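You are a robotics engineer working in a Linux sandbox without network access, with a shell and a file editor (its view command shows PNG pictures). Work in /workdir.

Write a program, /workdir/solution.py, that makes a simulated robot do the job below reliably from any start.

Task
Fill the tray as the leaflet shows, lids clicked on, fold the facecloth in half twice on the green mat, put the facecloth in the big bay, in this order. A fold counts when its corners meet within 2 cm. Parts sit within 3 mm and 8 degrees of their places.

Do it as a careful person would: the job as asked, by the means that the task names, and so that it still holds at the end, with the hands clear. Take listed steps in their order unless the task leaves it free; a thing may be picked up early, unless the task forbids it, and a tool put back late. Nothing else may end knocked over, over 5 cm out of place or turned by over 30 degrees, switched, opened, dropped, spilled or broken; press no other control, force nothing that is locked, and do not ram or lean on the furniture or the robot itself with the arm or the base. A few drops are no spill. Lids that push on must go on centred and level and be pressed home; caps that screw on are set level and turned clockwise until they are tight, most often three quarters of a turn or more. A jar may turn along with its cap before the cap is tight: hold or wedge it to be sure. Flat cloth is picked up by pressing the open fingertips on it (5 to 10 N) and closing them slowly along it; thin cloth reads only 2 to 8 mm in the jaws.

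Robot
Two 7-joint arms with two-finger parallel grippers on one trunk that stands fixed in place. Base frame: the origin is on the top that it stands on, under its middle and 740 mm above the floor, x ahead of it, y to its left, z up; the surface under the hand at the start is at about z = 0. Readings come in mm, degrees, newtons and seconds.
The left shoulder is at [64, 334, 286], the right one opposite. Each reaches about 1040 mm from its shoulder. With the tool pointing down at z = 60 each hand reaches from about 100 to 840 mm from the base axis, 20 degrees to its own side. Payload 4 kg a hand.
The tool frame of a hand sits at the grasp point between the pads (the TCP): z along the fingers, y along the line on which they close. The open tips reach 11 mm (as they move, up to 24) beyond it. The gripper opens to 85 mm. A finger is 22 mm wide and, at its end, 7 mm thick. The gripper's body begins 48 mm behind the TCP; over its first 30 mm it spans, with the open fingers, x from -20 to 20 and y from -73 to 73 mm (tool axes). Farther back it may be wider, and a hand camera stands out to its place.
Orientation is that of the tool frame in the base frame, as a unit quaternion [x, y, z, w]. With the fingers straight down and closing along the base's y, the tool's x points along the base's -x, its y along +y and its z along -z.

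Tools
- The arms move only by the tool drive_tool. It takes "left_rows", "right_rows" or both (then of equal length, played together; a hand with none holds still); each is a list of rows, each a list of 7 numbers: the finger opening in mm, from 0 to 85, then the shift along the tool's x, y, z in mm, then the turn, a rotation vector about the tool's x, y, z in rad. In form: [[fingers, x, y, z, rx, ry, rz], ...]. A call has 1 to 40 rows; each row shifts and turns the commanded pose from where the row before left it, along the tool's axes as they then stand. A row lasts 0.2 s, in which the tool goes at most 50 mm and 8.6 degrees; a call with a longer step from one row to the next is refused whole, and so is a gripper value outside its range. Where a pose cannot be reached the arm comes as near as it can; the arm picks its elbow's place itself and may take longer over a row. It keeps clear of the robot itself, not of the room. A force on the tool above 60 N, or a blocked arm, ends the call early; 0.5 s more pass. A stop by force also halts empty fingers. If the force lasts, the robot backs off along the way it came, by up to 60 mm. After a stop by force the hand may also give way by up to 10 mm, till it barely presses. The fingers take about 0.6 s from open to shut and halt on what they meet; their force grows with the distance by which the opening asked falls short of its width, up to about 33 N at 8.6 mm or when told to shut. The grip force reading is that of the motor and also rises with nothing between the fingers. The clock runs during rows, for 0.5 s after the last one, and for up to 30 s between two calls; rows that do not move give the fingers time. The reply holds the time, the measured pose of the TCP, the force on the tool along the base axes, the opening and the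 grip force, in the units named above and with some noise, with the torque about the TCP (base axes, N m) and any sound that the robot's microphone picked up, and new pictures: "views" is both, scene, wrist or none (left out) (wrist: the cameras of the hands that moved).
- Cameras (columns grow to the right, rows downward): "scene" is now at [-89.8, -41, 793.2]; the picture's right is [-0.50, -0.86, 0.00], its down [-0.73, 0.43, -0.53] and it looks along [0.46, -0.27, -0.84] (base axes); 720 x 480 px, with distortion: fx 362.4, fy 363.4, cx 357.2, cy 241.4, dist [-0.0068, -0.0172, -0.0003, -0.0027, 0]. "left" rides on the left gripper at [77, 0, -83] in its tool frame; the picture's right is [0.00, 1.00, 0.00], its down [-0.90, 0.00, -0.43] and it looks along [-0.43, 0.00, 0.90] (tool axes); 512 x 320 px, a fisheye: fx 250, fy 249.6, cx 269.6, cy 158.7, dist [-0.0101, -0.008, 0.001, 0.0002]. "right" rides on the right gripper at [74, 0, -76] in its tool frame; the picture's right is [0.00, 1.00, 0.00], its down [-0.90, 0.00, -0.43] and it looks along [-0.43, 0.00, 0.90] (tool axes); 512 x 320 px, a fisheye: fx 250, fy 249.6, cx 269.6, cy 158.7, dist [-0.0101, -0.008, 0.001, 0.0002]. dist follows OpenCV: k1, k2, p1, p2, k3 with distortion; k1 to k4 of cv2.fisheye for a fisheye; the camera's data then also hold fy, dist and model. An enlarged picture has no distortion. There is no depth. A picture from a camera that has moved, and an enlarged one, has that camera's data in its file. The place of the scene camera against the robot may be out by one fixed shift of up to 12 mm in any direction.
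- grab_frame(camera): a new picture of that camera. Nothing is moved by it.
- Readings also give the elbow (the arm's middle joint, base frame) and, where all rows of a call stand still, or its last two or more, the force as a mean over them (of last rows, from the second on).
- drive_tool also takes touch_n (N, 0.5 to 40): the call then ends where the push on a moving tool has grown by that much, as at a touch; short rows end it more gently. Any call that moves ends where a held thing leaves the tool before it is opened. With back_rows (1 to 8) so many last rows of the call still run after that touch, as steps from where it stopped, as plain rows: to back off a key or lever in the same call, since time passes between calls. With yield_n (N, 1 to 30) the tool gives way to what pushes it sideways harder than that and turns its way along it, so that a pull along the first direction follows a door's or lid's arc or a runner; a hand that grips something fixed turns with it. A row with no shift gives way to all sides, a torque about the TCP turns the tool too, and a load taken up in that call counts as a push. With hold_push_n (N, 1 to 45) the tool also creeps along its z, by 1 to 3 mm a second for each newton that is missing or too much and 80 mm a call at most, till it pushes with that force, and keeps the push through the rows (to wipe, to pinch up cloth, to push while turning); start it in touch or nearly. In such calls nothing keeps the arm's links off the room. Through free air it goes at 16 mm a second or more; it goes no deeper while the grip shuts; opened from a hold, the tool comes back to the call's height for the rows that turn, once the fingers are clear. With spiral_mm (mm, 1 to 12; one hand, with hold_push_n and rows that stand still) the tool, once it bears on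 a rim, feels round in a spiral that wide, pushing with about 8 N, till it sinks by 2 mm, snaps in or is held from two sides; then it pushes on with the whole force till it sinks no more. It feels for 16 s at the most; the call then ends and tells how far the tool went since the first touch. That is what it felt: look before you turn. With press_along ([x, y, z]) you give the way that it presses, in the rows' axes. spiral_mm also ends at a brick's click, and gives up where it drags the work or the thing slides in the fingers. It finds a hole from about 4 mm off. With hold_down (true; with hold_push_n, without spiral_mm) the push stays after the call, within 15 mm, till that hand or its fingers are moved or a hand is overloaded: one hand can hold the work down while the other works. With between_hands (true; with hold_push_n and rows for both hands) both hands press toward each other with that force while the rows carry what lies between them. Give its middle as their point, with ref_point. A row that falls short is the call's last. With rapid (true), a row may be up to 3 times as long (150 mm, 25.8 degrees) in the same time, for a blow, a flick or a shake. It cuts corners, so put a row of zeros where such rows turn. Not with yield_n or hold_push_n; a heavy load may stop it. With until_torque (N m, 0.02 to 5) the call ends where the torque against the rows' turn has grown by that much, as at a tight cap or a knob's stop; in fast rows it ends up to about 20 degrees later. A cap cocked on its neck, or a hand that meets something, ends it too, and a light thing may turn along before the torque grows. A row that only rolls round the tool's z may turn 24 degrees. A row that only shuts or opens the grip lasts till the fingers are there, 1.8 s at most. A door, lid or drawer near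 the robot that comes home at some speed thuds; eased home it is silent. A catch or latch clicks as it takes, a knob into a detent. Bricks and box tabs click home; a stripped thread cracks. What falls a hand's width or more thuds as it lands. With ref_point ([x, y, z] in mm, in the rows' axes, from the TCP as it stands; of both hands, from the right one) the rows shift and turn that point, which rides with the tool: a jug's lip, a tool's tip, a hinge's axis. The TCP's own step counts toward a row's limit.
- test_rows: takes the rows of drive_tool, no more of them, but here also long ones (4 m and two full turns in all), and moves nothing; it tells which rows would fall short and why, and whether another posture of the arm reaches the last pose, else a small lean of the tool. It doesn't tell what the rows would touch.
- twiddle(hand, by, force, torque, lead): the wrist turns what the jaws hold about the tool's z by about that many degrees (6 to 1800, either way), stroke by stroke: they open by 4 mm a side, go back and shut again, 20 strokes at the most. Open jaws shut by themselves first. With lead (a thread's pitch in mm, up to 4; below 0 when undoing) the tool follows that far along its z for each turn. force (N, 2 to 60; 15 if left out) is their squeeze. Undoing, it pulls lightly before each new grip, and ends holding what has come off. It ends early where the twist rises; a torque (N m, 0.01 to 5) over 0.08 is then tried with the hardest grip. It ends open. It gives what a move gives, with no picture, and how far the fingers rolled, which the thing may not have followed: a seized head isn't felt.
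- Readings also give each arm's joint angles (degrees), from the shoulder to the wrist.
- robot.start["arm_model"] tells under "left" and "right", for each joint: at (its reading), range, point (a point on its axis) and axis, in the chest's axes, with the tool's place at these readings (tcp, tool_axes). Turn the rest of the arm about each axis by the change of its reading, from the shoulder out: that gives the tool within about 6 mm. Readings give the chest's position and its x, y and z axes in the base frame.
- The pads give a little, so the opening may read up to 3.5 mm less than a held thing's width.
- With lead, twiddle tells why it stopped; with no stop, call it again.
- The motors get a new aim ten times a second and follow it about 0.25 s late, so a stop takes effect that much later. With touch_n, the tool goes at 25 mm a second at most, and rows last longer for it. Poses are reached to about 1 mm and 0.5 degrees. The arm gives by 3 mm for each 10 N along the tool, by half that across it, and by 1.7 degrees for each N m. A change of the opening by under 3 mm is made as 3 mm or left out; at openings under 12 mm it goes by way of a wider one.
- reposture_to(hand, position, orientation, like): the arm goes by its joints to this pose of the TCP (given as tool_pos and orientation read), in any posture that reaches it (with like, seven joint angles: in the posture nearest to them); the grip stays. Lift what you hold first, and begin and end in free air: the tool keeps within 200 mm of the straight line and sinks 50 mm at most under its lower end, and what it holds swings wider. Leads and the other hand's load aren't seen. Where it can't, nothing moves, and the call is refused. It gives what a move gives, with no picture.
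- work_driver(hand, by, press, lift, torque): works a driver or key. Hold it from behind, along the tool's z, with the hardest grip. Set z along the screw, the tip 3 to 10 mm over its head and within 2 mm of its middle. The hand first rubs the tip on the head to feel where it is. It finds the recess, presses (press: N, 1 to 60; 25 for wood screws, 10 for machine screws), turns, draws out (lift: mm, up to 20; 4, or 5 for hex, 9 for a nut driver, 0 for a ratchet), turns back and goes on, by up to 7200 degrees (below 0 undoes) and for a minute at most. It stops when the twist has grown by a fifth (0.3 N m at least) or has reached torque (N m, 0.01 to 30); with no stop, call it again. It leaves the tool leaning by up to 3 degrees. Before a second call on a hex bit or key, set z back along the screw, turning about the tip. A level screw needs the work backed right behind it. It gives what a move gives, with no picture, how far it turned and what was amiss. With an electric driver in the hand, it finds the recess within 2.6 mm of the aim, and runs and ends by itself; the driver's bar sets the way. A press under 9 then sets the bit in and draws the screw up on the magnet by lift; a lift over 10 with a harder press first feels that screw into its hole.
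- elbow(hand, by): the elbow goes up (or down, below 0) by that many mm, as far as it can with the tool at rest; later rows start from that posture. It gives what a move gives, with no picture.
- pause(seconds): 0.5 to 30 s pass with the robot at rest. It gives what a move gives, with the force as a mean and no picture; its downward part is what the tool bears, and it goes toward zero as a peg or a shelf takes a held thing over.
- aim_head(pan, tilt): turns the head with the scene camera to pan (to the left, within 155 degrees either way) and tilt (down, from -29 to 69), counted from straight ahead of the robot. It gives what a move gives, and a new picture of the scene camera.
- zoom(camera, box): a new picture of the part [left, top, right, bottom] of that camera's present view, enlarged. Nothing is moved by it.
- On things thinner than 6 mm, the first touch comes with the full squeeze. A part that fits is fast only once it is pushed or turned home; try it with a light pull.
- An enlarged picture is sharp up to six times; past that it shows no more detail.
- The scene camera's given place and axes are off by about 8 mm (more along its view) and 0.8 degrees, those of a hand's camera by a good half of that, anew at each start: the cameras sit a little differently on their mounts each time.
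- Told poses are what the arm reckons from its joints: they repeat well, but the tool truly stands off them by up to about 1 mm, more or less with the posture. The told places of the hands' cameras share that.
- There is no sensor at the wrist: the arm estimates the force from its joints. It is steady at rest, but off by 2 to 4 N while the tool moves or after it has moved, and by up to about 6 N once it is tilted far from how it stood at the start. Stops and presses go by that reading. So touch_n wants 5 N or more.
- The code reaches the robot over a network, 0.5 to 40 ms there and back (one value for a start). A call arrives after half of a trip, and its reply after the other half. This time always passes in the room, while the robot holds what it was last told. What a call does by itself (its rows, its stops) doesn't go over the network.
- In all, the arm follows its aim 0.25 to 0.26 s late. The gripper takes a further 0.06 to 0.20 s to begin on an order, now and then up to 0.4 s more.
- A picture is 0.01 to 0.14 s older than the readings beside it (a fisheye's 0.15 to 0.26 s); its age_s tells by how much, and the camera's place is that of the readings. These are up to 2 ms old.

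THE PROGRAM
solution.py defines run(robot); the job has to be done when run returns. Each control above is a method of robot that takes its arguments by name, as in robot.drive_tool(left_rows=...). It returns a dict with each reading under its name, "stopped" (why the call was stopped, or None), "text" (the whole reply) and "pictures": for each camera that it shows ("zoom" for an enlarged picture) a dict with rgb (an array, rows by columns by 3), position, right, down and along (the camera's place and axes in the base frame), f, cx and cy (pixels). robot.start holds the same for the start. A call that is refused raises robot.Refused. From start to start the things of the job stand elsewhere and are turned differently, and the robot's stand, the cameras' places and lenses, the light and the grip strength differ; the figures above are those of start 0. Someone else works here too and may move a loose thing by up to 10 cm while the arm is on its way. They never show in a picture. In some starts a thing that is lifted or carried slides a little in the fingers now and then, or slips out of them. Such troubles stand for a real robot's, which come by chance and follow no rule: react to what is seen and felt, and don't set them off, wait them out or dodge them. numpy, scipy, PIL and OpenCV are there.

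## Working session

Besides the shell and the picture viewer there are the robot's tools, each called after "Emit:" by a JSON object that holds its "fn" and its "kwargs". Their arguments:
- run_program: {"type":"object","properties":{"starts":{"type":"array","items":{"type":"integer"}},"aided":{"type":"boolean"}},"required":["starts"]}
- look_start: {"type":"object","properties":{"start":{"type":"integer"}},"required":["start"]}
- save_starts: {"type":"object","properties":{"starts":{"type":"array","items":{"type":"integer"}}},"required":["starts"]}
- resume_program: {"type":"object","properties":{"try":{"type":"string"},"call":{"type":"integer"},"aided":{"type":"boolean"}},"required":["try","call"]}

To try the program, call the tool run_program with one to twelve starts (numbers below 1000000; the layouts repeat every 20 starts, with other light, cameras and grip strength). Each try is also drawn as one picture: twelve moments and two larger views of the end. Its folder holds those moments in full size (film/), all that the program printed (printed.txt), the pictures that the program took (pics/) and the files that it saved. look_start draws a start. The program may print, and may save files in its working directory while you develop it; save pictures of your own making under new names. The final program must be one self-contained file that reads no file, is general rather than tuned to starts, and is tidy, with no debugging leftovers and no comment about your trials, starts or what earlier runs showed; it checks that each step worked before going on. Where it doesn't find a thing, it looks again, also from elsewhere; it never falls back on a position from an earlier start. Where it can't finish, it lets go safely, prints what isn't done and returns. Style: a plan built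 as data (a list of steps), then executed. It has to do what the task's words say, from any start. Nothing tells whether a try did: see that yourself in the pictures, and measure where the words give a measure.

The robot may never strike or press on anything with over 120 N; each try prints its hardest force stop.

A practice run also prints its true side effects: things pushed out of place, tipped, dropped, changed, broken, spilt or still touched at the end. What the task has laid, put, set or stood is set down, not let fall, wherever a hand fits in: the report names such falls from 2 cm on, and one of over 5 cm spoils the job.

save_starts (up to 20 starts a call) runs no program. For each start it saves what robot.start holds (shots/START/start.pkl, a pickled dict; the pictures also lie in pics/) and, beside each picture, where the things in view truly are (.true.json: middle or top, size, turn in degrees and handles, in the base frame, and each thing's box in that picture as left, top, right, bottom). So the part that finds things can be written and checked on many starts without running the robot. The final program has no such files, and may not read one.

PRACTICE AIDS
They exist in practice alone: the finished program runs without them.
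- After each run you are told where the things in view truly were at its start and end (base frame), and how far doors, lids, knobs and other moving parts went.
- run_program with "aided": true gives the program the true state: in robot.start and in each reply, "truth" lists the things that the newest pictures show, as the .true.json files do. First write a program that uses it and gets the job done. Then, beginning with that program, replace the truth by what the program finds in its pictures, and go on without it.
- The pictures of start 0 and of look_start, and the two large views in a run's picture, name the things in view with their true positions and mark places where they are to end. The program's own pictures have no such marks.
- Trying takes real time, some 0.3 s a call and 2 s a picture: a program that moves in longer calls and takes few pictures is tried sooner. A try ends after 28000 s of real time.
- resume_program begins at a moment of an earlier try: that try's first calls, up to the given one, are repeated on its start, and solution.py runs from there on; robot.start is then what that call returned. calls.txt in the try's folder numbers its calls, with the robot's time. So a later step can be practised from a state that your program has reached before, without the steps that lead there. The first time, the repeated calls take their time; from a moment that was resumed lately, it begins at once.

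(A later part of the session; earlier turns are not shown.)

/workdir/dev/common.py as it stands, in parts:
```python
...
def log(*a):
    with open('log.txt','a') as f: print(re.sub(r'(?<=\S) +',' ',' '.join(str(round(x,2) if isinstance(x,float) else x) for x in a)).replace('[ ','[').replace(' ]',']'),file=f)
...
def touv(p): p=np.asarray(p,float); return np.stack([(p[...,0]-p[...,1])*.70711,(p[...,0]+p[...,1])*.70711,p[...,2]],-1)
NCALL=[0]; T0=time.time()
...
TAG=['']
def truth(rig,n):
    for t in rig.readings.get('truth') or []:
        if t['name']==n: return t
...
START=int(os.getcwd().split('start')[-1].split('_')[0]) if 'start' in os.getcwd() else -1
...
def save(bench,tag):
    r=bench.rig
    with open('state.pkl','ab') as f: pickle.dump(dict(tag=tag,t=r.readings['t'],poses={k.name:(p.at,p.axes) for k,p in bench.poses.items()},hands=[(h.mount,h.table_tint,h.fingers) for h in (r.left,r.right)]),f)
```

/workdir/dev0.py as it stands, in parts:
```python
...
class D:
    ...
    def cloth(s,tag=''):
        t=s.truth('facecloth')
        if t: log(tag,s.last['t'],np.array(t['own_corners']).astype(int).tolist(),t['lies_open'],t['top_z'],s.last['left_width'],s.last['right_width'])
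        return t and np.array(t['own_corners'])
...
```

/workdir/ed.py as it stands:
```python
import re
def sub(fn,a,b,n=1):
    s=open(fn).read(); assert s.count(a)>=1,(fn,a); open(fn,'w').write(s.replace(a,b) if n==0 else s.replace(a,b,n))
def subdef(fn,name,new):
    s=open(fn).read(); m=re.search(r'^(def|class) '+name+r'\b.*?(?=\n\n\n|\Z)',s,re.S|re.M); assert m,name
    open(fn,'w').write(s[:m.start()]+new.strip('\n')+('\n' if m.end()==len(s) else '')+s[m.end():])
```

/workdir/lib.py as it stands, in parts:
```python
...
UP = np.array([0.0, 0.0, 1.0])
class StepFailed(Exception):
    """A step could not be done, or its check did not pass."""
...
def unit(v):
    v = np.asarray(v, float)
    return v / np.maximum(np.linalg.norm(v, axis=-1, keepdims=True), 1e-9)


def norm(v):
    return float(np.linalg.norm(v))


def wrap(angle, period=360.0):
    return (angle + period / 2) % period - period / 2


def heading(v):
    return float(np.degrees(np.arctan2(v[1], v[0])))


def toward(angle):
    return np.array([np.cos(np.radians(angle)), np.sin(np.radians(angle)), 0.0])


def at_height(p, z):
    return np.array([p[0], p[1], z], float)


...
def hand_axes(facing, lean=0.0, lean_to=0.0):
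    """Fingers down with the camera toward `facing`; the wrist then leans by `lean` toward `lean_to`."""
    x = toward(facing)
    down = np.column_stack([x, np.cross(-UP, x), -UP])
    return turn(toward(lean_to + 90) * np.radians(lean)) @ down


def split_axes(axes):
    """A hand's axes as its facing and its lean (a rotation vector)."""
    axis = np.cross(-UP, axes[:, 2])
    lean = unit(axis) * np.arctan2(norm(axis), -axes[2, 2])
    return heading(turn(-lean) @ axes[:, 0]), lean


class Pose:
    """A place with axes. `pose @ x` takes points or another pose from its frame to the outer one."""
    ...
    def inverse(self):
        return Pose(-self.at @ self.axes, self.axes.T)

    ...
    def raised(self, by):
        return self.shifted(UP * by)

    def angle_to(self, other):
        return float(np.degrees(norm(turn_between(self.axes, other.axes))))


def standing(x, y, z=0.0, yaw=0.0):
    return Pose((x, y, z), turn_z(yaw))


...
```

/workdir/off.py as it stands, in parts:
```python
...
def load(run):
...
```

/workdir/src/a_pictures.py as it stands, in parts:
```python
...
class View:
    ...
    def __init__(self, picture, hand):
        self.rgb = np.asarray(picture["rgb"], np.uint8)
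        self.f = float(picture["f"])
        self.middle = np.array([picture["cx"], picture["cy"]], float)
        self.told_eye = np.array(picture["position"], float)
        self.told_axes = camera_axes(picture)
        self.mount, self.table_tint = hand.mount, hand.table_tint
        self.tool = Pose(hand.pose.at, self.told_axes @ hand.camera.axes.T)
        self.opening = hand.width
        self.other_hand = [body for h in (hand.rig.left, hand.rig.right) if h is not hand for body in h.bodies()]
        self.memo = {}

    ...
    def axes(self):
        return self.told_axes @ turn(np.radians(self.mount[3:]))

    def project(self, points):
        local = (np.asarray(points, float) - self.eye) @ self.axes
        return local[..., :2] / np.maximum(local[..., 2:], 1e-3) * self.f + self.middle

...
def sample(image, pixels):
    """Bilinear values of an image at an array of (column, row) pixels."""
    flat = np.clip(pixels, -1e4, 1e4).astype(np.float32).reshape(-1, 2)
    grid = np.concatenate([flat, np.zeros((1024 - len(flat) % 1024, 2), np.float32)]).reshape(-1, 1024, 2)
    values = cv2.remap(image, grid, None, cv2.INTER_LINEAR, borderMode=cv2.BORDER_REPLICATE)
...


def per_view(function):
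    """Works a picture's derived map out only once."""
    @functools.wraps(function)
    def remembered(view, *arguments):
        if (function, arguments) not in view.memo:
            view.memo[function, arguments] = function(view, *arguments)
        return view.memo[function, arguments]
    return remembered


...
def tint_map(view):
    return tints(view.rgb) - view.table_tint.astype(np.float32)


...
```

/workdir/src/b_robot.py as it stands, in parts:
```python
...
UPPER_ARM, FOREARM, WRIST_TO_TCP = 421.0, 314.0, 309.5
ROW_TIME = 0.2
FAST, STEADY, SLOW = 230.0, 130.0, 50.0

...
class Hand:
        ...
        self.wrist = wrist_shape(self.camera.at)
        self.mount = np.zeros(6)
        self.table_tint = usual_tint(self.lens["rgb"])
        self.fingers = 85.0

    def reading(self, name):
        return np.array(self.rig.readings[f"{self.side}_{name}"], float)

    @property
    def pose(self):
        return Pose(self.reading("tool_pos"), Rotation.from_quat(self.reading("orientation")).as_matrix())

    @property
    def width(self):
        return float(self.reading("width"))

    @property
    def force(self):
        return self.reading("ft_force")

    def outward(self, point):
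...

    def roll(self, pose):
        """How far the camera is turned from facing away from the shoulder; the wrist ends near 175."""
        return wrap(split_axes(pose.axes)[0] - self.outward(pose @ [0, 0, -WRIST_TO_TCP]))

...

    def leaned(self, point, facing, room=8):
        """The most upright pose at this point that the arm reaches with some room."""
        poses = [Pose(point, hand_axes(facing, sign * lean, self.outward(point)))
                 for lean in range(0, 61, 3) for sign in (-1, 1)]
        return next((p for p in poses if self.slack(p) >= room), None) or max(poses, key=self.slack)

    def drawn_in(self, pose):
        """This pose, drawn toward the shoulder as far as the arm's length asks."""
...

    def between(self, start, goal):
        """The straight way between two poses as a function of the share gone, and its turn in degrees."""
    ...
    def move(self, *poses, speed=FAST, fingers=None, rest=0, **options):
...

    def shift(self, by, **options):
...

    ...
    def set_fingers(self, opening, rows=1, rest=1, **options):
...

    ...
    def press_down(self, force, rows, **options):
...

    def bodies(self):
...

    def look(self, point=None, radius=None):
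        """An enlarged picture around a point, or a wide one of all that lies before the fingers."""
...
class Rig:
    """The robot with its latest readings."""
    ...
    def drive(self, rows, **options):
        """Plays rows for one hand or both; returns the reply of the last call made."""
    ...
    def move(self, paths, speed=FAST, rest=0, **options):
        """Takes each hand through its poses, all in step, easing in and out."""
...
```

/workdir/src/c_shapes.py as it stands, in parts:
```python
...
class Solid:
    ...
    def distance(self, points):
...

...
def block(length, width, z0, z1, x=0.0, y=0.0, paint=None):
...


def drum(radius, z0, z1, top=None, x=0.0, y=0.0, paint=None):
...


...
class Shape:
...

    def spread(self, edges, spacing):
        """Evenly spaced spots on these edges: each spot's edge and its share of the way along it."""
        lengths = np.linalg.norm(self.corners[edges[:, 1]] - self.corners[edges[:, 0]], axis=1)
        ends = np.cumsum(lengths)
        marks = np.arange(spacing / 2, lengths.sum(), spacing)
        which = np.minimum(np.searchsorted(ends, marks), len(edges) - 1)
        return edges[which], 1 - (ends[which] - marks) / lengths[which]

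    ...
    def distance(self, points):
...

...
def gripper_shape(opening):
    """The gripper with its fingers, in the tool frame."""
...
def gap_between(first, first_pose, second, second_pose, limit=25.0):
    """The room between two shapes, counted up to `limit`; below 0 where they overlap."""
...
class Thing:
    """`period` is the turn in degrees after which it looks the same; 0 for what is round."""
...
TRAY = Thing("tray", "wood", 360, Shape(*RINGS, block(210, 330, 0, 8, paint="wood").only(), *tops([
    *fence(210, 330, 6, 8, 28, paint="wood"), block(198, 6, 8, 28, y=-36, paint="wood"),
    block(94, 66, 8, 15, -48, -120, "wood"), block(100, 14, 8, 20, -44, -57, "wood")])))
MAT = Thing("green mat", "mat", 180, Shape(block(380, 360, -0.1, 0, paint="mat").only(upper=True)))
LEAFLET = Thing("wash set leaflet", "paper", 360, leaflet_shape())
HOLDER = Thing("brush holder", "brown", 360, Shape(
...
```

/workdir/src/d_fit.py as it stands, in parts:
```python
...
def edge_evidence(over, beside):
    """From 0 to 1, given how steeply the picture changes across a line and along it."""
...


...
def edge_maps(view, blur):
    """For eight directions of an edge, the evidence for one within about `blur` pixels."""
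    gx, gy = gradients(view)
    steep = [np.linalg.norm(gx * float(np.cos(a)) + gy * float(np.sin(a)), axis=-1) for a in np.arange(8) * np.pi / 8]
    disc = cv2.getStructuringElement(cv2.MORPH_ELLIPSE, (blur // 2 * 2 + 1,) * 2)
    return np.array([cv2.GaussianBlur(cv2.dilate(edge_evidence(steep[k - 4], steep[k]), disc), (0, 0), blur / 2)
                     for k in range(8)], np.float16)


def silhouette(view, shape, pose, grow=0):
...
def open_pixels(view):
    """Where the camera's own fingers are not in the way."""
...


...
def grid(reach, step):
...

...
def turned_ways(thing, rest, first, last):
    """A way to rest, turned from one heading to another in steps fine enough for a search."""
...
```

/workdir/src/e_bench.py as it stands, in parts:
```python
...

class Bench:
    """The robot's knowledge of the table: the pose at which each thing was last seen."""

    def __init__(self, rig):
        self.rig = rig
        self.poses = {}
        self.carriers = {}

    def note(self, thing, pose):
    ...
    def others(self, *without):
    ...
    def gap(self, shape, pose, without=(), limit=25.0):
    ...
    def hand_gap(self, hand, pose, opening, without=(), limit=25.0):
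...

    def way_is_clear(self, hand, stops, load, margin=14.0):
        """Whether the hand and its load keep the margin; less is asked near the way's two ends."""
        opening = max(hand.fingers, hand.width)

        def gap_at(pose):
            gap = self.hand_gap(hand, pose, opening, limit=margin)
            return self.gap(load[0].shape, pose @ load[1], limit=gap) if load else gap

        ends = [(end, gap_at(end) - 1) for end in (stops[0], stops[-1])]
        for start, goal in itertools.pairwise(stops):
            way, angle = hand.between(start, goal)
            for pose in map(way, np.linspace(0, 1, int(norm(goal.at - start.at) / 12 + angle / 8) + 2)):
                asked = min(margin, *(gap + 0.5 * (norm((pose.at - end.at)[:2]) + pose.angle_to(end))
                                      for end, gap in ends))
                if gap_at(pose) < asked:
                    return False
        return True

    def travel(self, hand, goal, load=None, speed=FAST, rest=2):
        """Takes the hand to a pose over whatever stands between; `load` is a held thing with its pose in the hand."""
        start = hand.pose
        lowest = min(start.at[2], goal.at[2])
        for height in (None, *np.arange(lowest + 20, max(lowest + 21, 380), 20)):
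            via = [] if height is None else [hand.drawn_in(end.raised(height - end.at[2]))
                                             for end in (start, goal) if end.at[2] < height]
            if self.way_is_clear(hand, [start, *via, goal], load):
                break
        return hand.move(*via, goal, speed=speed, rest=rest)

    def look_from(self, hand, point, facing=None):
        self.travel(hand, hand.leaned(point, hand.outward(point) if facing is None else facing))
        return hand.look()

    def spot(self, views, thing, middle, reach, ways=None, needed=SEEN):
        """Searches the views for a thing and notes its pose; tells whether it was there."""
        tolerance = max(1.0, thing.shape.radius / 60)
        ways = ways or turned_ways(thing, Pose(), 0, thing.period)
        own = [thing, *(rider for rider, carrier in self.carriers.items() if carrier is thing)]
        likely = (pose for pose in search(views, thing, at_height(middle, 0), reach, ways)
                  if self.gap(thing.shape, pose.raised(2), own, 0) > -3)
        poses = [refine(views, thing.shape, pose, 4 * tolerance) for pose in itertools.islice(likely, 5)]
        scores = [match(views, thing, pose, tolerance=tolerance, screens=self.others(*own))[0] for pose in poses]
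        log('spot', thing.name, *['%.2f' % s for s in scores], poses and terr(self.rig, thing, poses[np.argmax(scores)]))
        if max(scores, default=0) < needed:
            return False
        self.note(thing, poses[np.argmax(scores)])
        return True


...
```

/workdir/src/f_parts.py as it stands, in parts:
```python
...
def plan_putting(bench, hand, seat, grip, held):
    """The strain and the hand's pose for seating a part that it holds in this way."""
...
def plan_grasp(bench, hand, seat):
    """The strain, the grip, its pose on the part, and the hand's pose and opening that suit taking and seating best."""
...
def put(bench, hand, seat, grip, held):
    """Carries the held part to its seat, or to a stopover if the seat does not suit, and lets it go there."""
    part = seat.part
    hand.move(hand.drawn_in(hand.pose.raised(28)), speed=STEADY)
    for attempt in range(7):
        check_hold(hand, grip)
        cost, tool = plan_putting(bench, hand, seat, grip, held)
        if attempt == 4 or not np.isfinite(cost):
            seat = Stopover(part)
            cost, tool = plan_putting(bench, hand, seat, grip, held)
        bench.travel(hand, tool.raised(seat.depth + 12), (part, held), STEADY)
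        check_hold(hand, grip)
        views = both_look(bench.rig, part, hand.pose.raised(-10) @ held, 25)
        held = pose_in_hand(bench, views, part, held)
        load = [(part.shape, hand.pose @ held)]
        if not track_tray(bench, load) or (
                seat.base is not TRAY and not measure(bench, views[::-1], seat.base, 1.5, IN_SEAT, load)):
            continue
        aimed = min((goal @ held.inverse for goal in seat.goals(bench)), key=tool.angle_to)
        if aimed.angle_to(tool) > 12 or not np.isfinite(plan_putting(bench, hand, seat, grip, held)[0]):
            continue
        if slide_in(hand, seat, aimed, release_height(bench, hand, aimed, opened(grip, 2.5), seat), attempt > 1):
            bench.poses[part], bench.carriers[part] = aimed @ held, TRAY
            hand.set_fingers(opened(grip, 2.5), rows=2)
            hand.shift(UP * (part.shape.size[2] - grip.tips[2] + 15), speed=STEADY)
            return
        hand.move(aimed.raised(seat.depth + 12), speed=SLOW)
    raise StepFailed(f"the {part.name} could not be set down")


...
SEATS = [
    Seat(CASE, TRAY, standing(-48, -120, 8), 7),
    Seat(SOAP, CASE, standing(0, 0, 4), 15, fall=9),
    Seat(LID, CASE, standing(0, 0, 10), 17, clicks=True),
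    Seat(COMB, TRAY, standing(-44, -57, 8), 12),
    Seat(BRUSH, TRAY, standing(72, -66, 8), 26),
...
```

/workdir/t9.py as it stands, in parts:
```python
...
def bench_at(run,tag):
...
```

View /workdir/v/m.png

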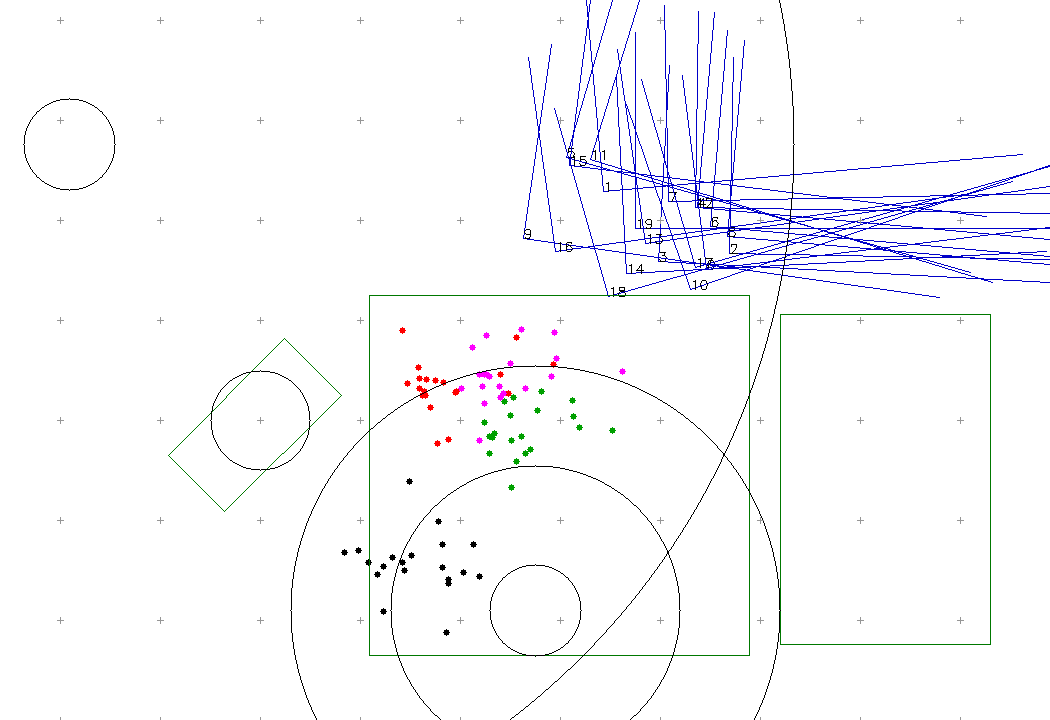

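```bash
cd /workdir && grep -h "in hand" runs/013_start{6,10,88,16}/log.txt | awk '{print $3,$4,$5,$6,$7,$8,$9,$10,$11}' | awk -F'[][ ]+' '{m=0; for(i=5;i<=11;i++) if(i!=8 && ($i>2.2||$i<-2.2)) m=1; if(m) print}' | head
python3 - <<'E'
from ed import *
F='src/b_robot.py'
s=open(F).read()
a=s.index('    def roll(self, pose):'); b=s.index('    def leaned(')
s=s[:a]+'''    def wrist_angles(self, pose):
        """The forearm's twist, the wrist's bend and the hand's roll at this pose, with the elbow up."""
        span = pose @ [0, 0, -WRIST_TO_TCP] - self.shoulder
        length, out = norm(span), toward(heading(span))
        cosine = (length ** 2 + FOREARM ** 2 - UPPER_ARM ** 2) / (2 * length * FOREARM)
        dip = np.arccos(np.clip(cosine, -1, 1)) - np.arcsin(span[2] / length)
        forearm = [-UP * np.cos(dip) - out * np.sin(dip), [-out[1], out[0], 0], out * np.cos(dip) - UP * np.sin(dip)]
        (_, _, xz), (_, _, yz), (zx, zy, zz) = np.array(forearm) @ pose.axes
        return np.degrees([np.arctan2(yz, xz), np.arccos(np.clip(zz, -1, 1)), np.arctan2(zy, zx)])

    def roll(self, pose):
        """How far the camera is turned from facing away from the shoulder; the joint ends at 175."""
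        return self.wrist_angles(pose)[2]

    def slack(self, pose):
        """The least room, in mm or degrees, that the joints have at this pose."""
        length = norm(pose @ [0, 0, -WRIST_TO_TCP] - self.shoulder)
        twist, bend, roll = np.abs(self.wrist_angles(pose))
        return min(UPPER_ARM + FOREARM - 6 - length, length - 262, 110 - twist, 114 - bend, bend - 12, 155 - roll)

'''+s[b:]
open(F,'w').write(s)
sub(F,'''    def reading(self, name):''','''    @property
    def other(self):
        return self.rig.left if self is self.rig.right else self.rig.right

    def reading(self, name):''')
sub('src/a_pictures.py',"[body for h in (hand.rig.left, hand.rig.right) if h is not hand for body in h.bodies()]","hand.other.bodies()")
F='src/c_shapes.py'
sub(F,'''    def spread(self, edges''','''    @functools.cached_property
    def crust(self):
        """Points all over the surface."""
        spans = zip(self.corners.min(0), self.corners.max(0), (self.size // 9 + 2).astype(int))
        points = np.stack(np.meshgrid(*(np.linspace(*span) for span in spans)), -1).reshape(-1, 3)
        return np.vstack([self.cloud[::2], points[np.abs(self.distance(points) + 3) < 4]])

    def spread(self, edges''')
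sub(F,'''LEAFLET = Thing(''','''MAST = Thing("robot's mast", "", 360, Shape(drum(52, 0, 60), block(170, 84, 60, 140, -8), block(50, 44, 140, 900, -60)))
ARM_FOOT = Thing("right arm's foot", "", 360, Shape(drum(50, 0, 200), drum(62, 200, 345), block(40, 60, 0, 105, -45)))
LEAFLET = Thing(''')
F='src/e_bench.py'
s=open(F).read()
a=s.index('    def way_is_clear('); b=s.index('    def look_from(')
s=s[:a]+'''    def travel(self, hand, goal, load=None, speed=FAST, rest=2):
        """Takes the hand to a pose past whatever stands between; `load` is a held thing with its pose in the hand."""
        return hand.move(*plan_route(self, hand, goal, load), speed=speed, rest=rest)

'''+s[b:]
s=s.replace("        self.poses = {}\n","        self.poses = {MAST: Pose(), ARM_FOOT: Pose(at_height(rig.right.shoulder, 0))}\n")
s=s.replace('''class Bench:''','''class Relief:
    """The height of what stands on the table, each thing widened by a margin."""
    CELL, ORIGIN, CELLS = 3.0, np.array([-400.0, -1200.0]), 600

    def __init__(self, bodies, margin):
        heights = np.zeros((self.CELLS, self.CELLS), np.float32)
        for shape, pose in bodies:
            for solid in shape.solids:
                cells = self.cells(pose @ solid.corners)
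                window = tuple(slice(max(low - 1, 0), high + 1) for low, high in zip(cells.min(0), cells.max(0)))
                ground = np.insert(np.stack(np.mgrid[window], -1) * self.CELL + self.ORIGIN, 2, 0, -1)
                entry = solid.entry(pose.inverse @ ground, pose.inverse @ at_height(pose.at, 1e5), -self.CELL / 2)
                heights[window] = np.maximum(heights[window], 1e5 * (1 - entry))
        width = 2 * round(margin / self.CELL) + 1
        self.heights = cv2.dilate(heights, cv2.getStructuringElement(cv2.MORPH_ELLIPSE, (width, width)))

    def cells(self, points):
        return np.clip(np.rint((points[..., :2] - self.ORIGIN) / self.CELL), 0, self.CELLS - 1).astype(int)

    def lift(self, points):
        """For each row of points, how far it must rise to be above everything."""
        cells = self.cells(points)
        return (self.heights[cells[..., 0], cells[..., 1]] - points[..., 2]).max(-1)


def plan_route(bench, hand, goal, load):
    """Poses that lead to the goal. A load goes round things rather than high over them, and keeps to the tray."""
    start, margin = hand.pose, 9 if load else 18
    relief = Relief(bench.others(MAT) + hand.other.bodies(), margin)
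    cloud = [gripper_shape(round(opening)).crust for opening in {hand.width, max(hand.fingers, hand.width)}]
    cloud = np.vstack([*cloud, hand.wrist.crust[::2], *([load[1] @ load[0].shape.crust] if load else [])])
    shares = np.linspace(0, 1, 49)
    turns = [hand.between(start, goal)[0](share).axes for share in shares]
    vias = (start.at + goal.at) / 2 + grid(160, 80)
    if load:
        vias = np.vstack([vias[len(vias) // 2], bench.poses[TRAY] @ (grid(160, 40) * [1, 0.85, 0] + [100, -25, 0])])
    vias[:, 2] = (start.at[2] + goal.at[2]) / 2
    tracks = []
    for via in vias:
        bend = np.clip(round(48 * norm(via - start.at) / (norm(via - start.at) + norm(goal.at - via) + 1e-6)), 1, 47)
        tracks.append(np.vstack([np.linspace(start.at, via, bend, endpoint=False), np.linspace(via, goal.at, 49 - bend)]))
    tracks = np.array(tracks)
    lifts = np.transpose([relief.lift(tracks[:, k, None] + cloud @ axes.T) for k, axes in enumerate(turns)]) + margin + 2
    routes = []
    for track, lift in zip(tracks, lifts if load else np.maximum(lifts, 0)):
        steps = np.r_[0, np.linalg.norm(np.diff(track[:, :2], axis=0), axis=1) + start.angle_to(goal) / 48]
        ramps = 1.5 * np.abs(steps.cumsum() - steps.cumsum()[:, None])
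        track[:, 2] = (ndimage.maximum_filter1d(track[:, 2] + lift, 3) - ramps).max(1)
        climb = np.abs(np.diff(np.r_[start.at[2], track[:, 2], goal.at[2]])).sum()
        cost = steps.sum() + climb + 20 * max(track[:, 2].max() - max(420, start.at[2], goal.at[2]), 0)
        if load:
            beside_tray = np.any(np.abs(bench.poses[TRAY].inverse @ track)[:, :2] > [90, 150], 1)
            cost += steps @ ((track[:, 2] + (goal @ load[1]).at[2] - goal.at[2]).clip(0) * (1 + 2 * beside_tray)) / 15
        routes.append((cost, track))
    routes = [[Pose(*entry) for entry in zip(track, turns)] for _, track in sorted(routes, key=lambda r: r[0])[:12]]
    route = next((r for r in routes if all(hand.slack(hand.drawn_in(pose)) > -4 for pose in r[::4])), routes[0])
    return [hand.drawn_in(pose) for pose in thinned([start, *route, goal])[1:-1]] + [goal]


def thinned(poses, tolerance=2.0):
    """Leaves out the poses that lie on the straight way between their neighbours."""
    points = np.array([[*pose.at, 0] for pose in poses])
    points[1:, 3] = np.cumsum([a.angle_to(b) for a, b in itertools.pairwise(poses)])
    offsets, span = points - points[0], points[-1] - points[0]
    misses = np.linalg.norm(offsets - np.clip(offsets @ unit(span), 0, norm(span))[:, None] * unit(span), axis=1)
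    if misses.max() < tolerance:
        return [poses[0], poses[-1]]
    return thinned(poses[:misses.argmax() + 1]) + thinned(poses[misses.argmax():])[1:]


class Bench:''')
open(F,'w').write(s)
F='src/f_parts.py'
sub(F,"    hand.move(hand.drawn_in(hand.pose.raised(28)), speed=STEADY)\n","")
sub(F,"(part, held), STEADY)","(part, held), CARRYING)")
sub('src/b_robot.py',"FAST, STEADY, SLOW = 230.0, 130.0, 50.0","FAST, STEADY, CARRYING, SLOW = 230.0, 130.0, 90.0, 50.0")
E
cat > src/g_cloth.py <<'E'


# ---------------------------------------------------------------- seeing the cloth

PINK = (0.26, -0.04)


@dataclass
class Tip:
    """A point of the cloth's outline that sticks out, with the way inward and how much it looks like a corner."""
    at: np.ndarray
    inward: np.ndarray
    squareness: float
    index: int


def disc(radius):
    return cv2.getStructuringElement(cv2.MORPH_ELLIPSE, (2 * radius + 1,) * 2)


class Spread:
    """The cloth's outline as seen from above, in the mat's frame, on a map with a cell for each millimetre."""
    HALF = 450

    def __init__(self, bench, views, level=3.0):
        cells = np.stack(np.meshgrid(*[np.arange(-self.HALF, self.HALF)] * 2), -1)
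        ground = bench.poses[MAT] @ np.insert(cells.astype(float), 2, level, -1)
        on_mat = np.all(np.abs(cells) < MAT.shape.size[:2] / 2 - 6, -1)
        pink, pale, shown = np.zeros((3, *on_mat.shape))
        for view in views:
            clear = open_pixels(view).copy()
            for shape, pose in (*view.other_hand, *((t.shape, bench.poses[t]) for t in (MAST, ARM_FOOT, LEAFLET))):
                clear &= ~silhouette(view, shape, pose, 2)
            red, yellow, light = np.moveaxis(tint_map(view), 2, 0)
            layers = np.dstack([(red > PINK[0]) & (yellow < PINK[1] + 0.15 * red), (red > -0.1) & (light > -0.5), clear])
            seen = sample((layers & clear[..., None]).astype(np.float32), view.project(ground))
            pink, pale, shown = pink + seen[..., 0], pale + seen[..., 1], shown + seen[..., 2]
        pink = cv2.morphologyEx(np.uint8(pink > 0.55 * shown), cv2.MORPH_OPEN, disc(1))
        striped = (pale > 0.55 * shown) & on_mat & (cv2.dilate(pink, disc(14)) > 0)
        bridged = (cv2.morphologyEx(pink, cv2.MORPH_CLOSE, disc(16)) > 0) & ~on_mat
        mask = cv2.morphologyEx(np.uint8((pink > 0) | striped | bridged), cv2.MORPH_CLOSE, disc(3))
        outlines = cv2.findContours(mask, cv2.RETR_EXTERNAL, cv2.CHAIN_APPROX_NONE)[0]
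        outline = max(outlines, key=cv2.contourArea, default=np.zeros((1, 1, 2), np.int32))
        self.area = cv2.contourArea(outline)
        self.outline = np.insert(outline[:, 0].astype(float) - self.HALF, 2, 0, -1)
        self.sure = cv2.erode(np.uint8(shown > 0.9), disc(5))[outline[:, 0, 1], outline[:, 0, 0]] > 0
        self.mask = mask

    def run_from(self, index, way, first=8, last=45):
        """The straight line through a stretch of the outline: a point, its direction and the stretch's waviness."""
        points = self.outline[(index + way * np.arange(first, last)) % len(self.outline)]
        _, sizes, directions = np.linalg.svd(points - points.mean(0), full_matrices=False)
        return points.mean(0), directions[0] * np.sign(directions[0] @ (points[-1] - points[0])), sizes[1] / 6

    @functools.cached_property
    def tips(self):
        before, after = (unit(np.roll(self.outline, k, 0) - self.outline) for k in (22, -22))
        sharp = (1 + np.sum(before * after, 1)) * (np.cross(before, after)[:, 2] > 0) * self.sure
        sharp = ndimage.gaussian_filter1d(sharp, 2, mode="wrap")
        found = []
        for index in np.flatnonzero((sharp == ndimage.maximum_filter1d(sharp, 35, mode="wrap")) & (sharp > 0.15)):
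            (p, one, wavy), (q, two, other_wavy) = (self.run_from(index, way) for way in (-1, 1))
            angle, at = np.degrees(np.arccos(np.clip(one @ two, -1, 1))), self.outline[index]
            crossing = p + one * np.linalg.lstsq(np.column_stack([one, -two]), q - p, rcond=None)[0][0]
            flaws = [(angle - 88) / 20, max(wavy, other_wavy) / 2, norm(crossing - at) / 7]
            found.append(Tip(crossing if flaws[2] < 1 else at, unit(before[index] + after[index]),
                             float(np.exp(-0.5 * np.sum(np.square(flaws)))), index))
        return found

    def hem(self):
        """The two corners, left first, of a long straight edge that faces away from the right arm's foot."""
        best, pair = 0.1, None
        for first, second in itertools.permutations(self.tips, 2):
            span = second.at - first.at
            if not (250 < norm(span) < 340 and abs(heading(span)) < 35):
                continue
            along, out = (self.outline - first.at) @ unit(span), (self.outline - first.at) @ np.cross(UP, unit(span))
            covered = len(np.unique(along[(np.abs(out) < 14) & (along > 0) & (along < norm(span))] // 4)) * 4
            square = min(first.inward @ toward(heading(span) - 45), second.inward @ toward(heading(span) - 135))
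            if covered > 0.95 * norm(span) and square > 0.93 and min(first.squareness, second.squareness) > best:
                best, pair = min(first.squareness, second.squareness), (first.at, second.at)
        return pair


def find_mat(bench):
    hand, tray = bench.rig.left, bench.poses[TRAY]
    views = []
    for point in ([-330, 70, 390], [-250, 20, 390], [-400, 120, 390]):
        views.append(bench.look_from(hand, tray @ point, tray.yaw + 90))
        ways = turned_ways(MAT, Pose(), tray.yaw - 45, tray.yaw + 45)
        if bench.spot(views, MAT, tray @ [-330, 0, 0], 150 * len(views), ways, 0.4):
            return
    raise StepFailed("the green mat was not found")


def watch_cloth(bench, level=3.0):
    """Looks down on the mat with the left camera."""
    hand, mat = bench.rig.left, bench.poses[MAT]
    hand.fingers = 85.0
    spread = Spread(bench, [bench.look_from(hand, mat @ [-20, 75, 390], mat.yaw + 90)], level)
    log('  see', show_spread(bench, spread))
    return spread


# ---------------------------------------------------------------- handling the cloth

FAR_HEM = 140.0
INSET = 17.0
TABLE_GRIP = 27.0


def cloth_pose(bench, hand, point, closing, leeway=0):
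    """The handiest pose at a point of the mat's frame, closing about along a heading of that frame; or None."""
    mat = bench.poses[MAT]
    options = []
    for twist, flip, lean in itertools.product(range(-leeway, leeway + 1, 15), (-90, 90), range(-32, 33, 4)):
        facing = mat.yaw + closing + twist + flip
        pose = Pose(mat @ point - UP * 24, hand_axes(facing, lean, facing)) @ Pose((0, 0, -24))
        if hand.slack(pose) > 4:
            options.append((abs(lean) + 0.2 * abs(twist) + 0.1 * abs(hand.roll(pose)), pose))
    for _, pose in sorted(options, key=lambda option: option[0]):
        own = [(gripper_shape(40), pose), (hand.wrist, pose)]
        if bench.hand_gap(hand, pose.raised(12), 40, [MAT], 8) > 5 and all(
                gap_between(*a, *b, 30) > 25 for a, b in itertools.product(own, hand.other.bodies())):
            return pose
    return None


def pinch(bench, hand, pose, opening=30.0):
    """Presses the open fingertips on the cloth and closes them; tells whether they hold some."""
    hand.fingers = opening
    bench.travel(hand, pose.raised(62), rest=1)
    if norm(hand.pose.at - pose.raised(62).at) > 6:
        return False
    hand.move(pose.raised(-8), speed=SLOW, touch_n=6)
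    hand.press_down(7, 3)
    hand.set_fingers(0, rows=int(opening / 3.5), rest=2, hold_push_n=7, press_along=(-UP @ pose.axes).tolist())
    log('  pinch', hand.side, touv(hand.pose.at), hand.width, hand.force)
    hand.shift(UP * 25, speed=STEADY)
    log('   lifted', hand.width, cloth_truth(bench))
    return holds_cloth(hand)


def holds_cloth(hand):
    return hand.fingers == 0 and hand.width > 0.7


def let_go(rig, *hands):
    for hand in hands:
        hand.fingers = 40.0
    rig.drive({hand: [[opening, 0, 0, 0, 0, 0, 0] for opening in (14, 22, 31, 40, 40)] for hand in hands})
    rig.move({hand: [hand.pose.raised(70)] for hand in hands}, STEADY)


def park_right(bench):
    hand = bench.rig.right
    point = bench.poses[TRAY] @ [30, 0, 260]
    bench.travel(hand, hand.leaned(point, hand.outward(point)))


def holding_pose(bench, hand, point, facing=0.0):
    """The most upright pose with the fingertips at this point of the mat's frame."""
    mat = bench.poses[MAT]
    pose = hand.leaned(mat @ point + UP * 24, mat.yaw + facing)
    return Pose(mat @ point, pose.axes) @ Pose((0, 0, -24))


def lead(bench, hand, points, facing=0.0, speed=STEADY):
    return hand.move(*(holding_pose(bench, hand, point, facing) for point in points), speed=speed, rest=2)


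def lead_both(bench, lefts, rights, speed=STEADY):
    paths = {hand: [holding_pose(bench, hand, point) for point in points]
             for hand, points in ((bench.rig.left, lefts), (bench.rig.right, rights))}
    return bench.rig.move(paths, speed, rest=2)


def lead_apart(bench, span, way, speed=STEADY):
    """Both hands follow a way of (y, z) points across the mat, this far apart."""
    lead_both(bench, *([(10 + side * span / 2, y, z) for y, z in way] for side in (-1, 1)), speed)


def fingertips(bench, hand):
    return bench.poses[MAT].inverse @ (hand.pose @ [0, 0, 24])


def pinch_tip(bench, hand, tips):
    """Pinches the first of these tips that the hand reaches; returns it if it then holds the cloth."""
    for tip in tips:
        pose = cloth_pose(bench, hand, tip.at + tip.inward * 22 + UP * TABLE_GRIP, heading(tip.inward), 90)
        if pose:
            log('  tip', hand.side, tip.at[:2], tip.squareness)
            return tip if pinch(bench, hand, pose) else None
    return None


def draw_out(bench, hand):
    """Lifts the cloth with one hand and lays it out along the mat, toward that hand's side."""
    side = 1 if hand is bench.rig.right else -1
    lead(bench, hand, [at_height(fingertips(bench, hand), 200), (-side * 160, 80, 425)], speed=FAST)
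    lead(bench, hand, [(-side * 90, 80, 370), (side * 185, 60, 50)])


def hang_between(bench, span):
    """Lifts the cloth with both hands till it hangs free over the mat's far edge."""
    tips = [[at_height(fingertips(bench, hand), 130)] for hand in (bench.rig.left, bench.rig.right)]
    lead_both(bench, *tips)
    lead_apart(bench, span, [(110, 340), (165, 340)])


def lay_down(bench, span):
    lead_apart(bench, span, [(160, 290), (80, 240), (-45, 100), (-45, 40)])


def open_hem(bench):
    """Works the cloth open till one of its edges lies straight on the mat; returns that edge's corners."""
    rig = bench.rig
    left, right = rig.left, rig.right
    tries = 0
    for _ in range(12):
        spread = watch_cloth(bench)
        if spread.hem():
            if holds_cloth(right):
                let_go(rig, right)
            return spread.hem()
        if tries == 3 and holds_cloth(right):
            let_go(rig, right)
        if not holds_cloth(right):
            tries = 0
            bench.travel(left, holding_pose(bench, left, (-250, 270, 300)))
            if pinch_tip(bench, right, sorted(spread.tips, key=lambda tip: -tip.squareness)):
                draw_out(bench, right)
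            else:
                park_right(bench)
            continue
        tries += 1
        held = fingertips(bench, right)
        tip = pinch_tip(bench, left, sorted(spread.tips, key=lambda tip: (
            abs(norm(tip.at - held) - 265) / 100 - tip.squareness - (tries > 1) * tip.at[1] / 100)))
        if tip:
            span = float(np.clip(norm(tip.at + tip.inward * 22 - held), 200, 255))
            hang_between(bench, span)
            log('  hung', span, cloth_truth(bench))
            lay_down(bench, span)
            let_go(rig, left)
    raise StepFailed("the facecloth could not be spread")


def first_fold(bench):
    rig = bench.rig
    corners = open_hem(bench)
    side, along = norm(corners[1] - corners[0]), unit(corners[1] - corners[0])
    for hand, corner, way in ((rig.left, corners[0], 1), (rig.right, corners[1], -1)):
        point = corner + (way * along - np.cross(UP, along)) * INSET + UP * TABLE_GRIP
        pose = cloth_pose(bench, hand, point, heading(along) + 90, 45)
        if not pose or not pinch(bench, hand, pose, 28):
            raise StepFailed("a corner of the facecloth was not caught")
    span = side - 2 * INSET
    hang_between(bench, span)
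    log('  hung', span, cloth_truth(bench))
    drop = side - INSET
    lead_apart(bench, span, [(165, drop - 10), (110, drop - 30), (-45, drop / 2 - 10)], CARRYING)
    views = [hand.look(bench.poses[MAT] @ [10 + way * 110, FAR_HEM - 30, 0], 160) for hand, way in ((rig.left, -1), (rig.right, 1))]
    ends = []
    for view, way in zip(views, (-1, 1)):
        spread = Spread(bench, [view])
        log('  half', show_spread(bench, spread))
        ends.append(min(spread.tips, key=lambda tip: norm(tip.at - [10 + way * side / 2, FAR_HEM, 0])).at)
    along = unit(ends[1] - ends[0])
    out = np.cross(UP, along)
    middle = (ends[0] + ends[1]) / 2
    arc = [(-side / 2, drop / 2 - 8), (-side / 2 + 60, drop / 2 - 25), (-45, 70), (-INSET - 5, 30), (-INSET, 8)]
    lead_both(bench, *([middle + way * along * span / 2 + out * y + UP * z for y, z in arc] for way in (-1, 1)), CARRYING)
    log('  over', cloth_truth(bench))
    let_go(rig, rig.left, rig.right)
    park_right(bench)


def box_of(spread):
    """The rectangle round the outline: its pose, with x nearest the mat's, and its size."""
    (x, y), size, angle = cv2.minAreaRect(np.float32(spread.outline[:, :2]))
    return standing(x, y, 0, wrap(angle, 90)), np.array(size if abs(wrap(angle, 180)) < 45 else size[::-1])


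def second_fold(bench):
    hand = bench.rig.left
    box, (length, width) = box_of(watch_cloth(bench, 6))
    log('  box', box.at, box.yaw, length, width)
    pose = cloth_pose(bench, hand, box @ [-length / 2 + EDGE_INSET, 0, TABLE_GRIP], box.yaw)
    if not pose or not pinch(bench, hand, pose, EDGE_OPENING):
        raise StepFailed("the end of the facecloth was not caught")
    facing = split_axes(pose.axes)[0] - bench.poses[MAT].yaw
    reach = length / 2 - INSET
    arc = [(-reach * np.cos(a), 0, 10 + 0.85 * reach * np.sin(a)) for a in np.radians(np.arange(30, 181, 25))]
    lead(bench, hand, box @ arc, facing, CARRYING)
    log('  over', cloth_truth(bench))
    let_go(bench.rig, hand)


def stow_cloth(bench):
    rig, hand = bench.rig, bench.rig.right
    box, (length, width) = box_of(watch_cloth(bench, 10))
    log('  box', box.at, box.yaw, length, width, rig.left.look(bench.poses[MAT] @ box.at, 130).n)
    bench.travel(rig.left, holding_pose(bench, rig.left, (-100, 150, 300), 90))
    pose = cloth_pose(bench, hand, box @ [length / 2 - EDGE_INSET, 0, TABLE_GRIP], box.yaw)
    if not pose or not pinch(bench, hand, pose, EDGE_OPENING + 10):
        raise StepFailed("the folded facecloth was not caught")
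    bay = bench.poses[MAT].inverse @ bench.poses[TRAY] @ standing(0, 63, 8)
    facing = split_axes(pose.axes)[0] - bench.poses[MAT].yaw - box.yaw + bay.yaw
    drop = length - INSET
    lead(bench, hand, [box @ [0, 0, drop * 0.8], box @ [0, 0, drop + 50], bay @ [-60, 0, drop + 42]], facing, CARRYING)
    log('  hung', cloth_truth(bench), rig.left.look(hand.pose.at - UP * 90, 150).n)
    lead(bench, hand, bay @ [(-68, 0, drop), (-20, 0, drop - 25), (35, 0, 65), (length / 2 - INSET, 0, 10)], facing, CARRYING)
    let_go(rig, hand)
    log('  stowed', bench.look_from(hand, bench.poses[TRAY] @ [-40, 63, 250]).n, cloth_truth(bench))
E
cat >> dev/common.py <<'E'
def cloth_truth(bench):
    t=truth(bench.rig,'facecloth')
    if not t: return 'n%d'%NCALL[0]
    c=bench.poses[MAT].inverse@np.array(t['own_corners']); D=np.linalg.norm(c-np.roll(c,-1,0),axis=1)
    g=' '.join('%s%d:%.0f'%(h.side[0],np.argmin(d),d.min()) for h in (bench.rig.left,bench.rig.right) if h.fingers==0 for d in [np.linalg.norm(c-fingertips(bench,h),axis=1)])
    return 'n%d T%s D%s open %s top %s %s'%(NCALL[0],str(c.round().astype(int).tolist()).replace(' ',''),D.round().astype(int),t['lies_open'],t['top_z'],g)
def show_spread(bench,s):
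    return 'area %.2f '%(s.area/9e4)+' '.join('(%.0f,%.0f|%.1f)'%(*t.at[:2],t.squareness) for t in s.tips)+' '+cloth_truth(bench)
E
cat > dev/e7.py <<'E'
EDGE_INSET,EDGE_OPENING=((20,40),(12,50))[START%2]
def run(robot):
    bench=Bench(Rig(robot))
    try:
        for f in (find_tray,find_leaflet,post_watcher,park_right,find_mat,first_fold,second_fold,stow_cloth):
            TAG[0]=f.__name__; f(bench); log(f.__name__,NCALL[0],bench.rig.readings['t'],time.time()-T0); save(bench,f.__name__)
    except Exception: log(traceback.format_exc())
    log('END',bench.rig.readings['t'],time.time()-T0)
E
python3 - <<'E'
from ed import *
sub('src/e_bench.py',"if self.gap(thing.shape, pose.raised(2), own, 0) > -3)","if thing is MAT or self.gap(thing.shape, pose.raised(2), own, 0) > -3)")
sub('src/d_fit.py',"    disc = cv2.getStructuringElement(cv2.MORPH_ELLIPSE, (blur // 2 * 2 + 1,) * 2)\n","")
sub('src/d_fit.py',"    return np.array([cv2.GaussianBlur(cv2.dilate(edge_evidence(steep[k - 4], steep[k]), disc), (0, 0), blur / 2)\n                     for k in range(8)], np.float16)","    widened = (cv2.dilate(edge_evidence(steep[k - 4], steep[k]), disc(blur // 2)) for k in range(8))\n    return np.array([cv2.GaussianBlur(image, (0, 0), blur / 2) for image in widened], np.float16)")
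d='''def disc(radius):
    return cv2.getStructuringElement(cv2.MORPH_ELLIPSE, (2 * radius + 1,) * 2)


'''
sub('src/g_cloth.py',d,''); sub('src/a_pictures.py','def per_view(',d+'def per_view(')
sub('src/e_bench.py','''        width = 2 * round(margin / self.CELL) + 1
        self.heights = cv2.dilate(heights, cv2.getStructuringElement(cv2.MORPH_ELLIPSE, (width, width)))''','''        self.heights = cv2.dilate(heights, disc(round(margin / self.CELL)))''')
E
python3 build.py dev/e7.py; python3 lint.py | head; cat > t14.py <<'E'
from t9 import *
b=bench_at('013_start88','balm stick'); h=b.rig.right
def setp(h,p,w):
    h.rig.readings.update({h.side+'_tool_pos':p.at,h.side+'_orientation':Rotation.from_matrix(p.axes).as_quat(),h.side+'_width':w}); h.fingers=w
for tag,k in (('balm stick',8),('toothbrush cap',6),('soap case lid',3),('found',0)):
    b=bench_at('013_start88',tag); h=b.rig.right; seat=SEATS[k]
    c,g,gr,tool,o=plan_grasp(b,h,seat); setp(h,tool,g.width); del b.poses[seat.part]
    goal=plan_putting(b,h,seat,g,gr.inverse)[1].raised(seat.depth+12)
    t=time.time(); r=plan_route(b,h,goal,(seat.part,gr.inverse)); print(seat.part.name,round(time.time()-t,1),[(b.poses[TRAY].inverse@(p@gr.inverse).at).round().astype(int).tolist() for p in [tool]+r])
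b.poses[MAT]=standing(173,-251,0,-45); L=b.rig.left
for hand,pts in ((h,[(-160,80,425),(-90,80,370),(185,60,50),(143,165,340),(143,-45,100),(110,-45,40),(143,123,8)]),(L,[(-250,270,300),(-123,165,340),(-123,-45,40),(-90,-45,40)])):
    for p in pts:
        q=holding_pose(b,hand,p); print(hand.side,p,round(180-q.tilt),round(hand.slack(q)),hand.wrist_angles(q).round(),round(b.hand_gap(hand,q,10,[MAT],40)))
t=time.time(); print([(lambda q:q and round(180-q.tilt))(cloth_pose(b,h,np.array(p),45,90)) for p in [(-70,100,27),(-135,95,27),(-150,-90,27),(143,123,27)]],time.time()-t)
E
python3 t14.py
```

```text
57.6 0.75 0.75 d[0.6 1.5 -0.1] r[-6.1 -0.3 -0.1]
4.0 0.5 0.46 d[1.8 0.7 2.4] r[-1.5 0.2 -0.2]
10.0 0.63 0.63 d[-0.1 -0.3 2.4] r[0.2 0. 1.1]
58.4 0.64 0.63 d[0.8 2.5 1.9] r[-6.4 -0.5 -0.1]
9.2 0.26 0.54 d[-22.7 1.1 10.8] r[-0.9 -9.2 -0.1]
17.2 0.66 0.66 d[0.3 0.6 -0.5] r[-1. 2.6 -0.4]
4.0 0.45 0.55 d[3.2 0.4 3.9] r[0. 1. -1.]
4.0 0.52 0.54 d[-0.6 0.2 -0.6] r[-0.7 -4. -0.7]
4.0 0.48 0.57 d[-2.8 -0.2 -0.8] r[0.1 -4.8 0.1]
4.0 0.45 0.4 d[-0. -0.3 4.6] r[0.2 4.7 0.3]
balm cap 0.3 [[363, -30, 0], [363, -30, 11], [161, -149, 12], [140, -161, 59], [120, -150, 98], [113, -146, 98], [106, -142, 103], [65, -119, 103], [51, -111, 93], [37, -104, 74], [31, -100, 73]]
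toothpaste tube 0.4 [[192, 116, 0], [192, 116, 11], [140, -116, 12], [138, -122, 17], [136, -128, 30], [130, -129, 41], [72, -132, 40], [72, -132, 34]]
pocket comb 0.2 [[258, 66, 8], [258, 66, 33], [226, 55, 33], [220, 52, 21], [214, 50, 21], [207, 48, 11], [163, 32, 11], [157, 30, 15], [144, 25, 40], [100, 9, 41], [-44, -57, 41], [-44, -57, 32]]
soap case 0.3 [[191, -121, 0], [191, -121, 11], [181, -124, 11], [166, -127, 40], [87, -146, 41], [-48, -120, 41], [-48, -120, 27]]
right (-160, 80, 425) 0 14 [   0.  100. -122.] 40
right (-90, 80, 370) 0 23 [   0.   91. -107.] 40
right (185, 60, 50) 0 11 [  0.  23. -43.] 25
right (143, 165, 340) 0 30 [  0.  84. -61.] 40
right (143, -45, 100) 9 20 [  0.  40. -29.] 40
right (110, -45, 40) 21 24 [ -0.  36. -34.] 34
right (143, 123, 8) 3 9 [ -0.  21. -57.] 7
left (-250, 270, 300) 0 37 [ 0. 77. 14.] 40
left (-123, 165, 340) 0 28 [ 0. 86. 24.] 40
left (-123, -45, 40) 0 35 [ 0. 47. 46.] 40
left (-90, -45, 40) 0 38 [ 0. 50. 43.] 40
[8, 8, 24, 4] 0.14017271995544434
```

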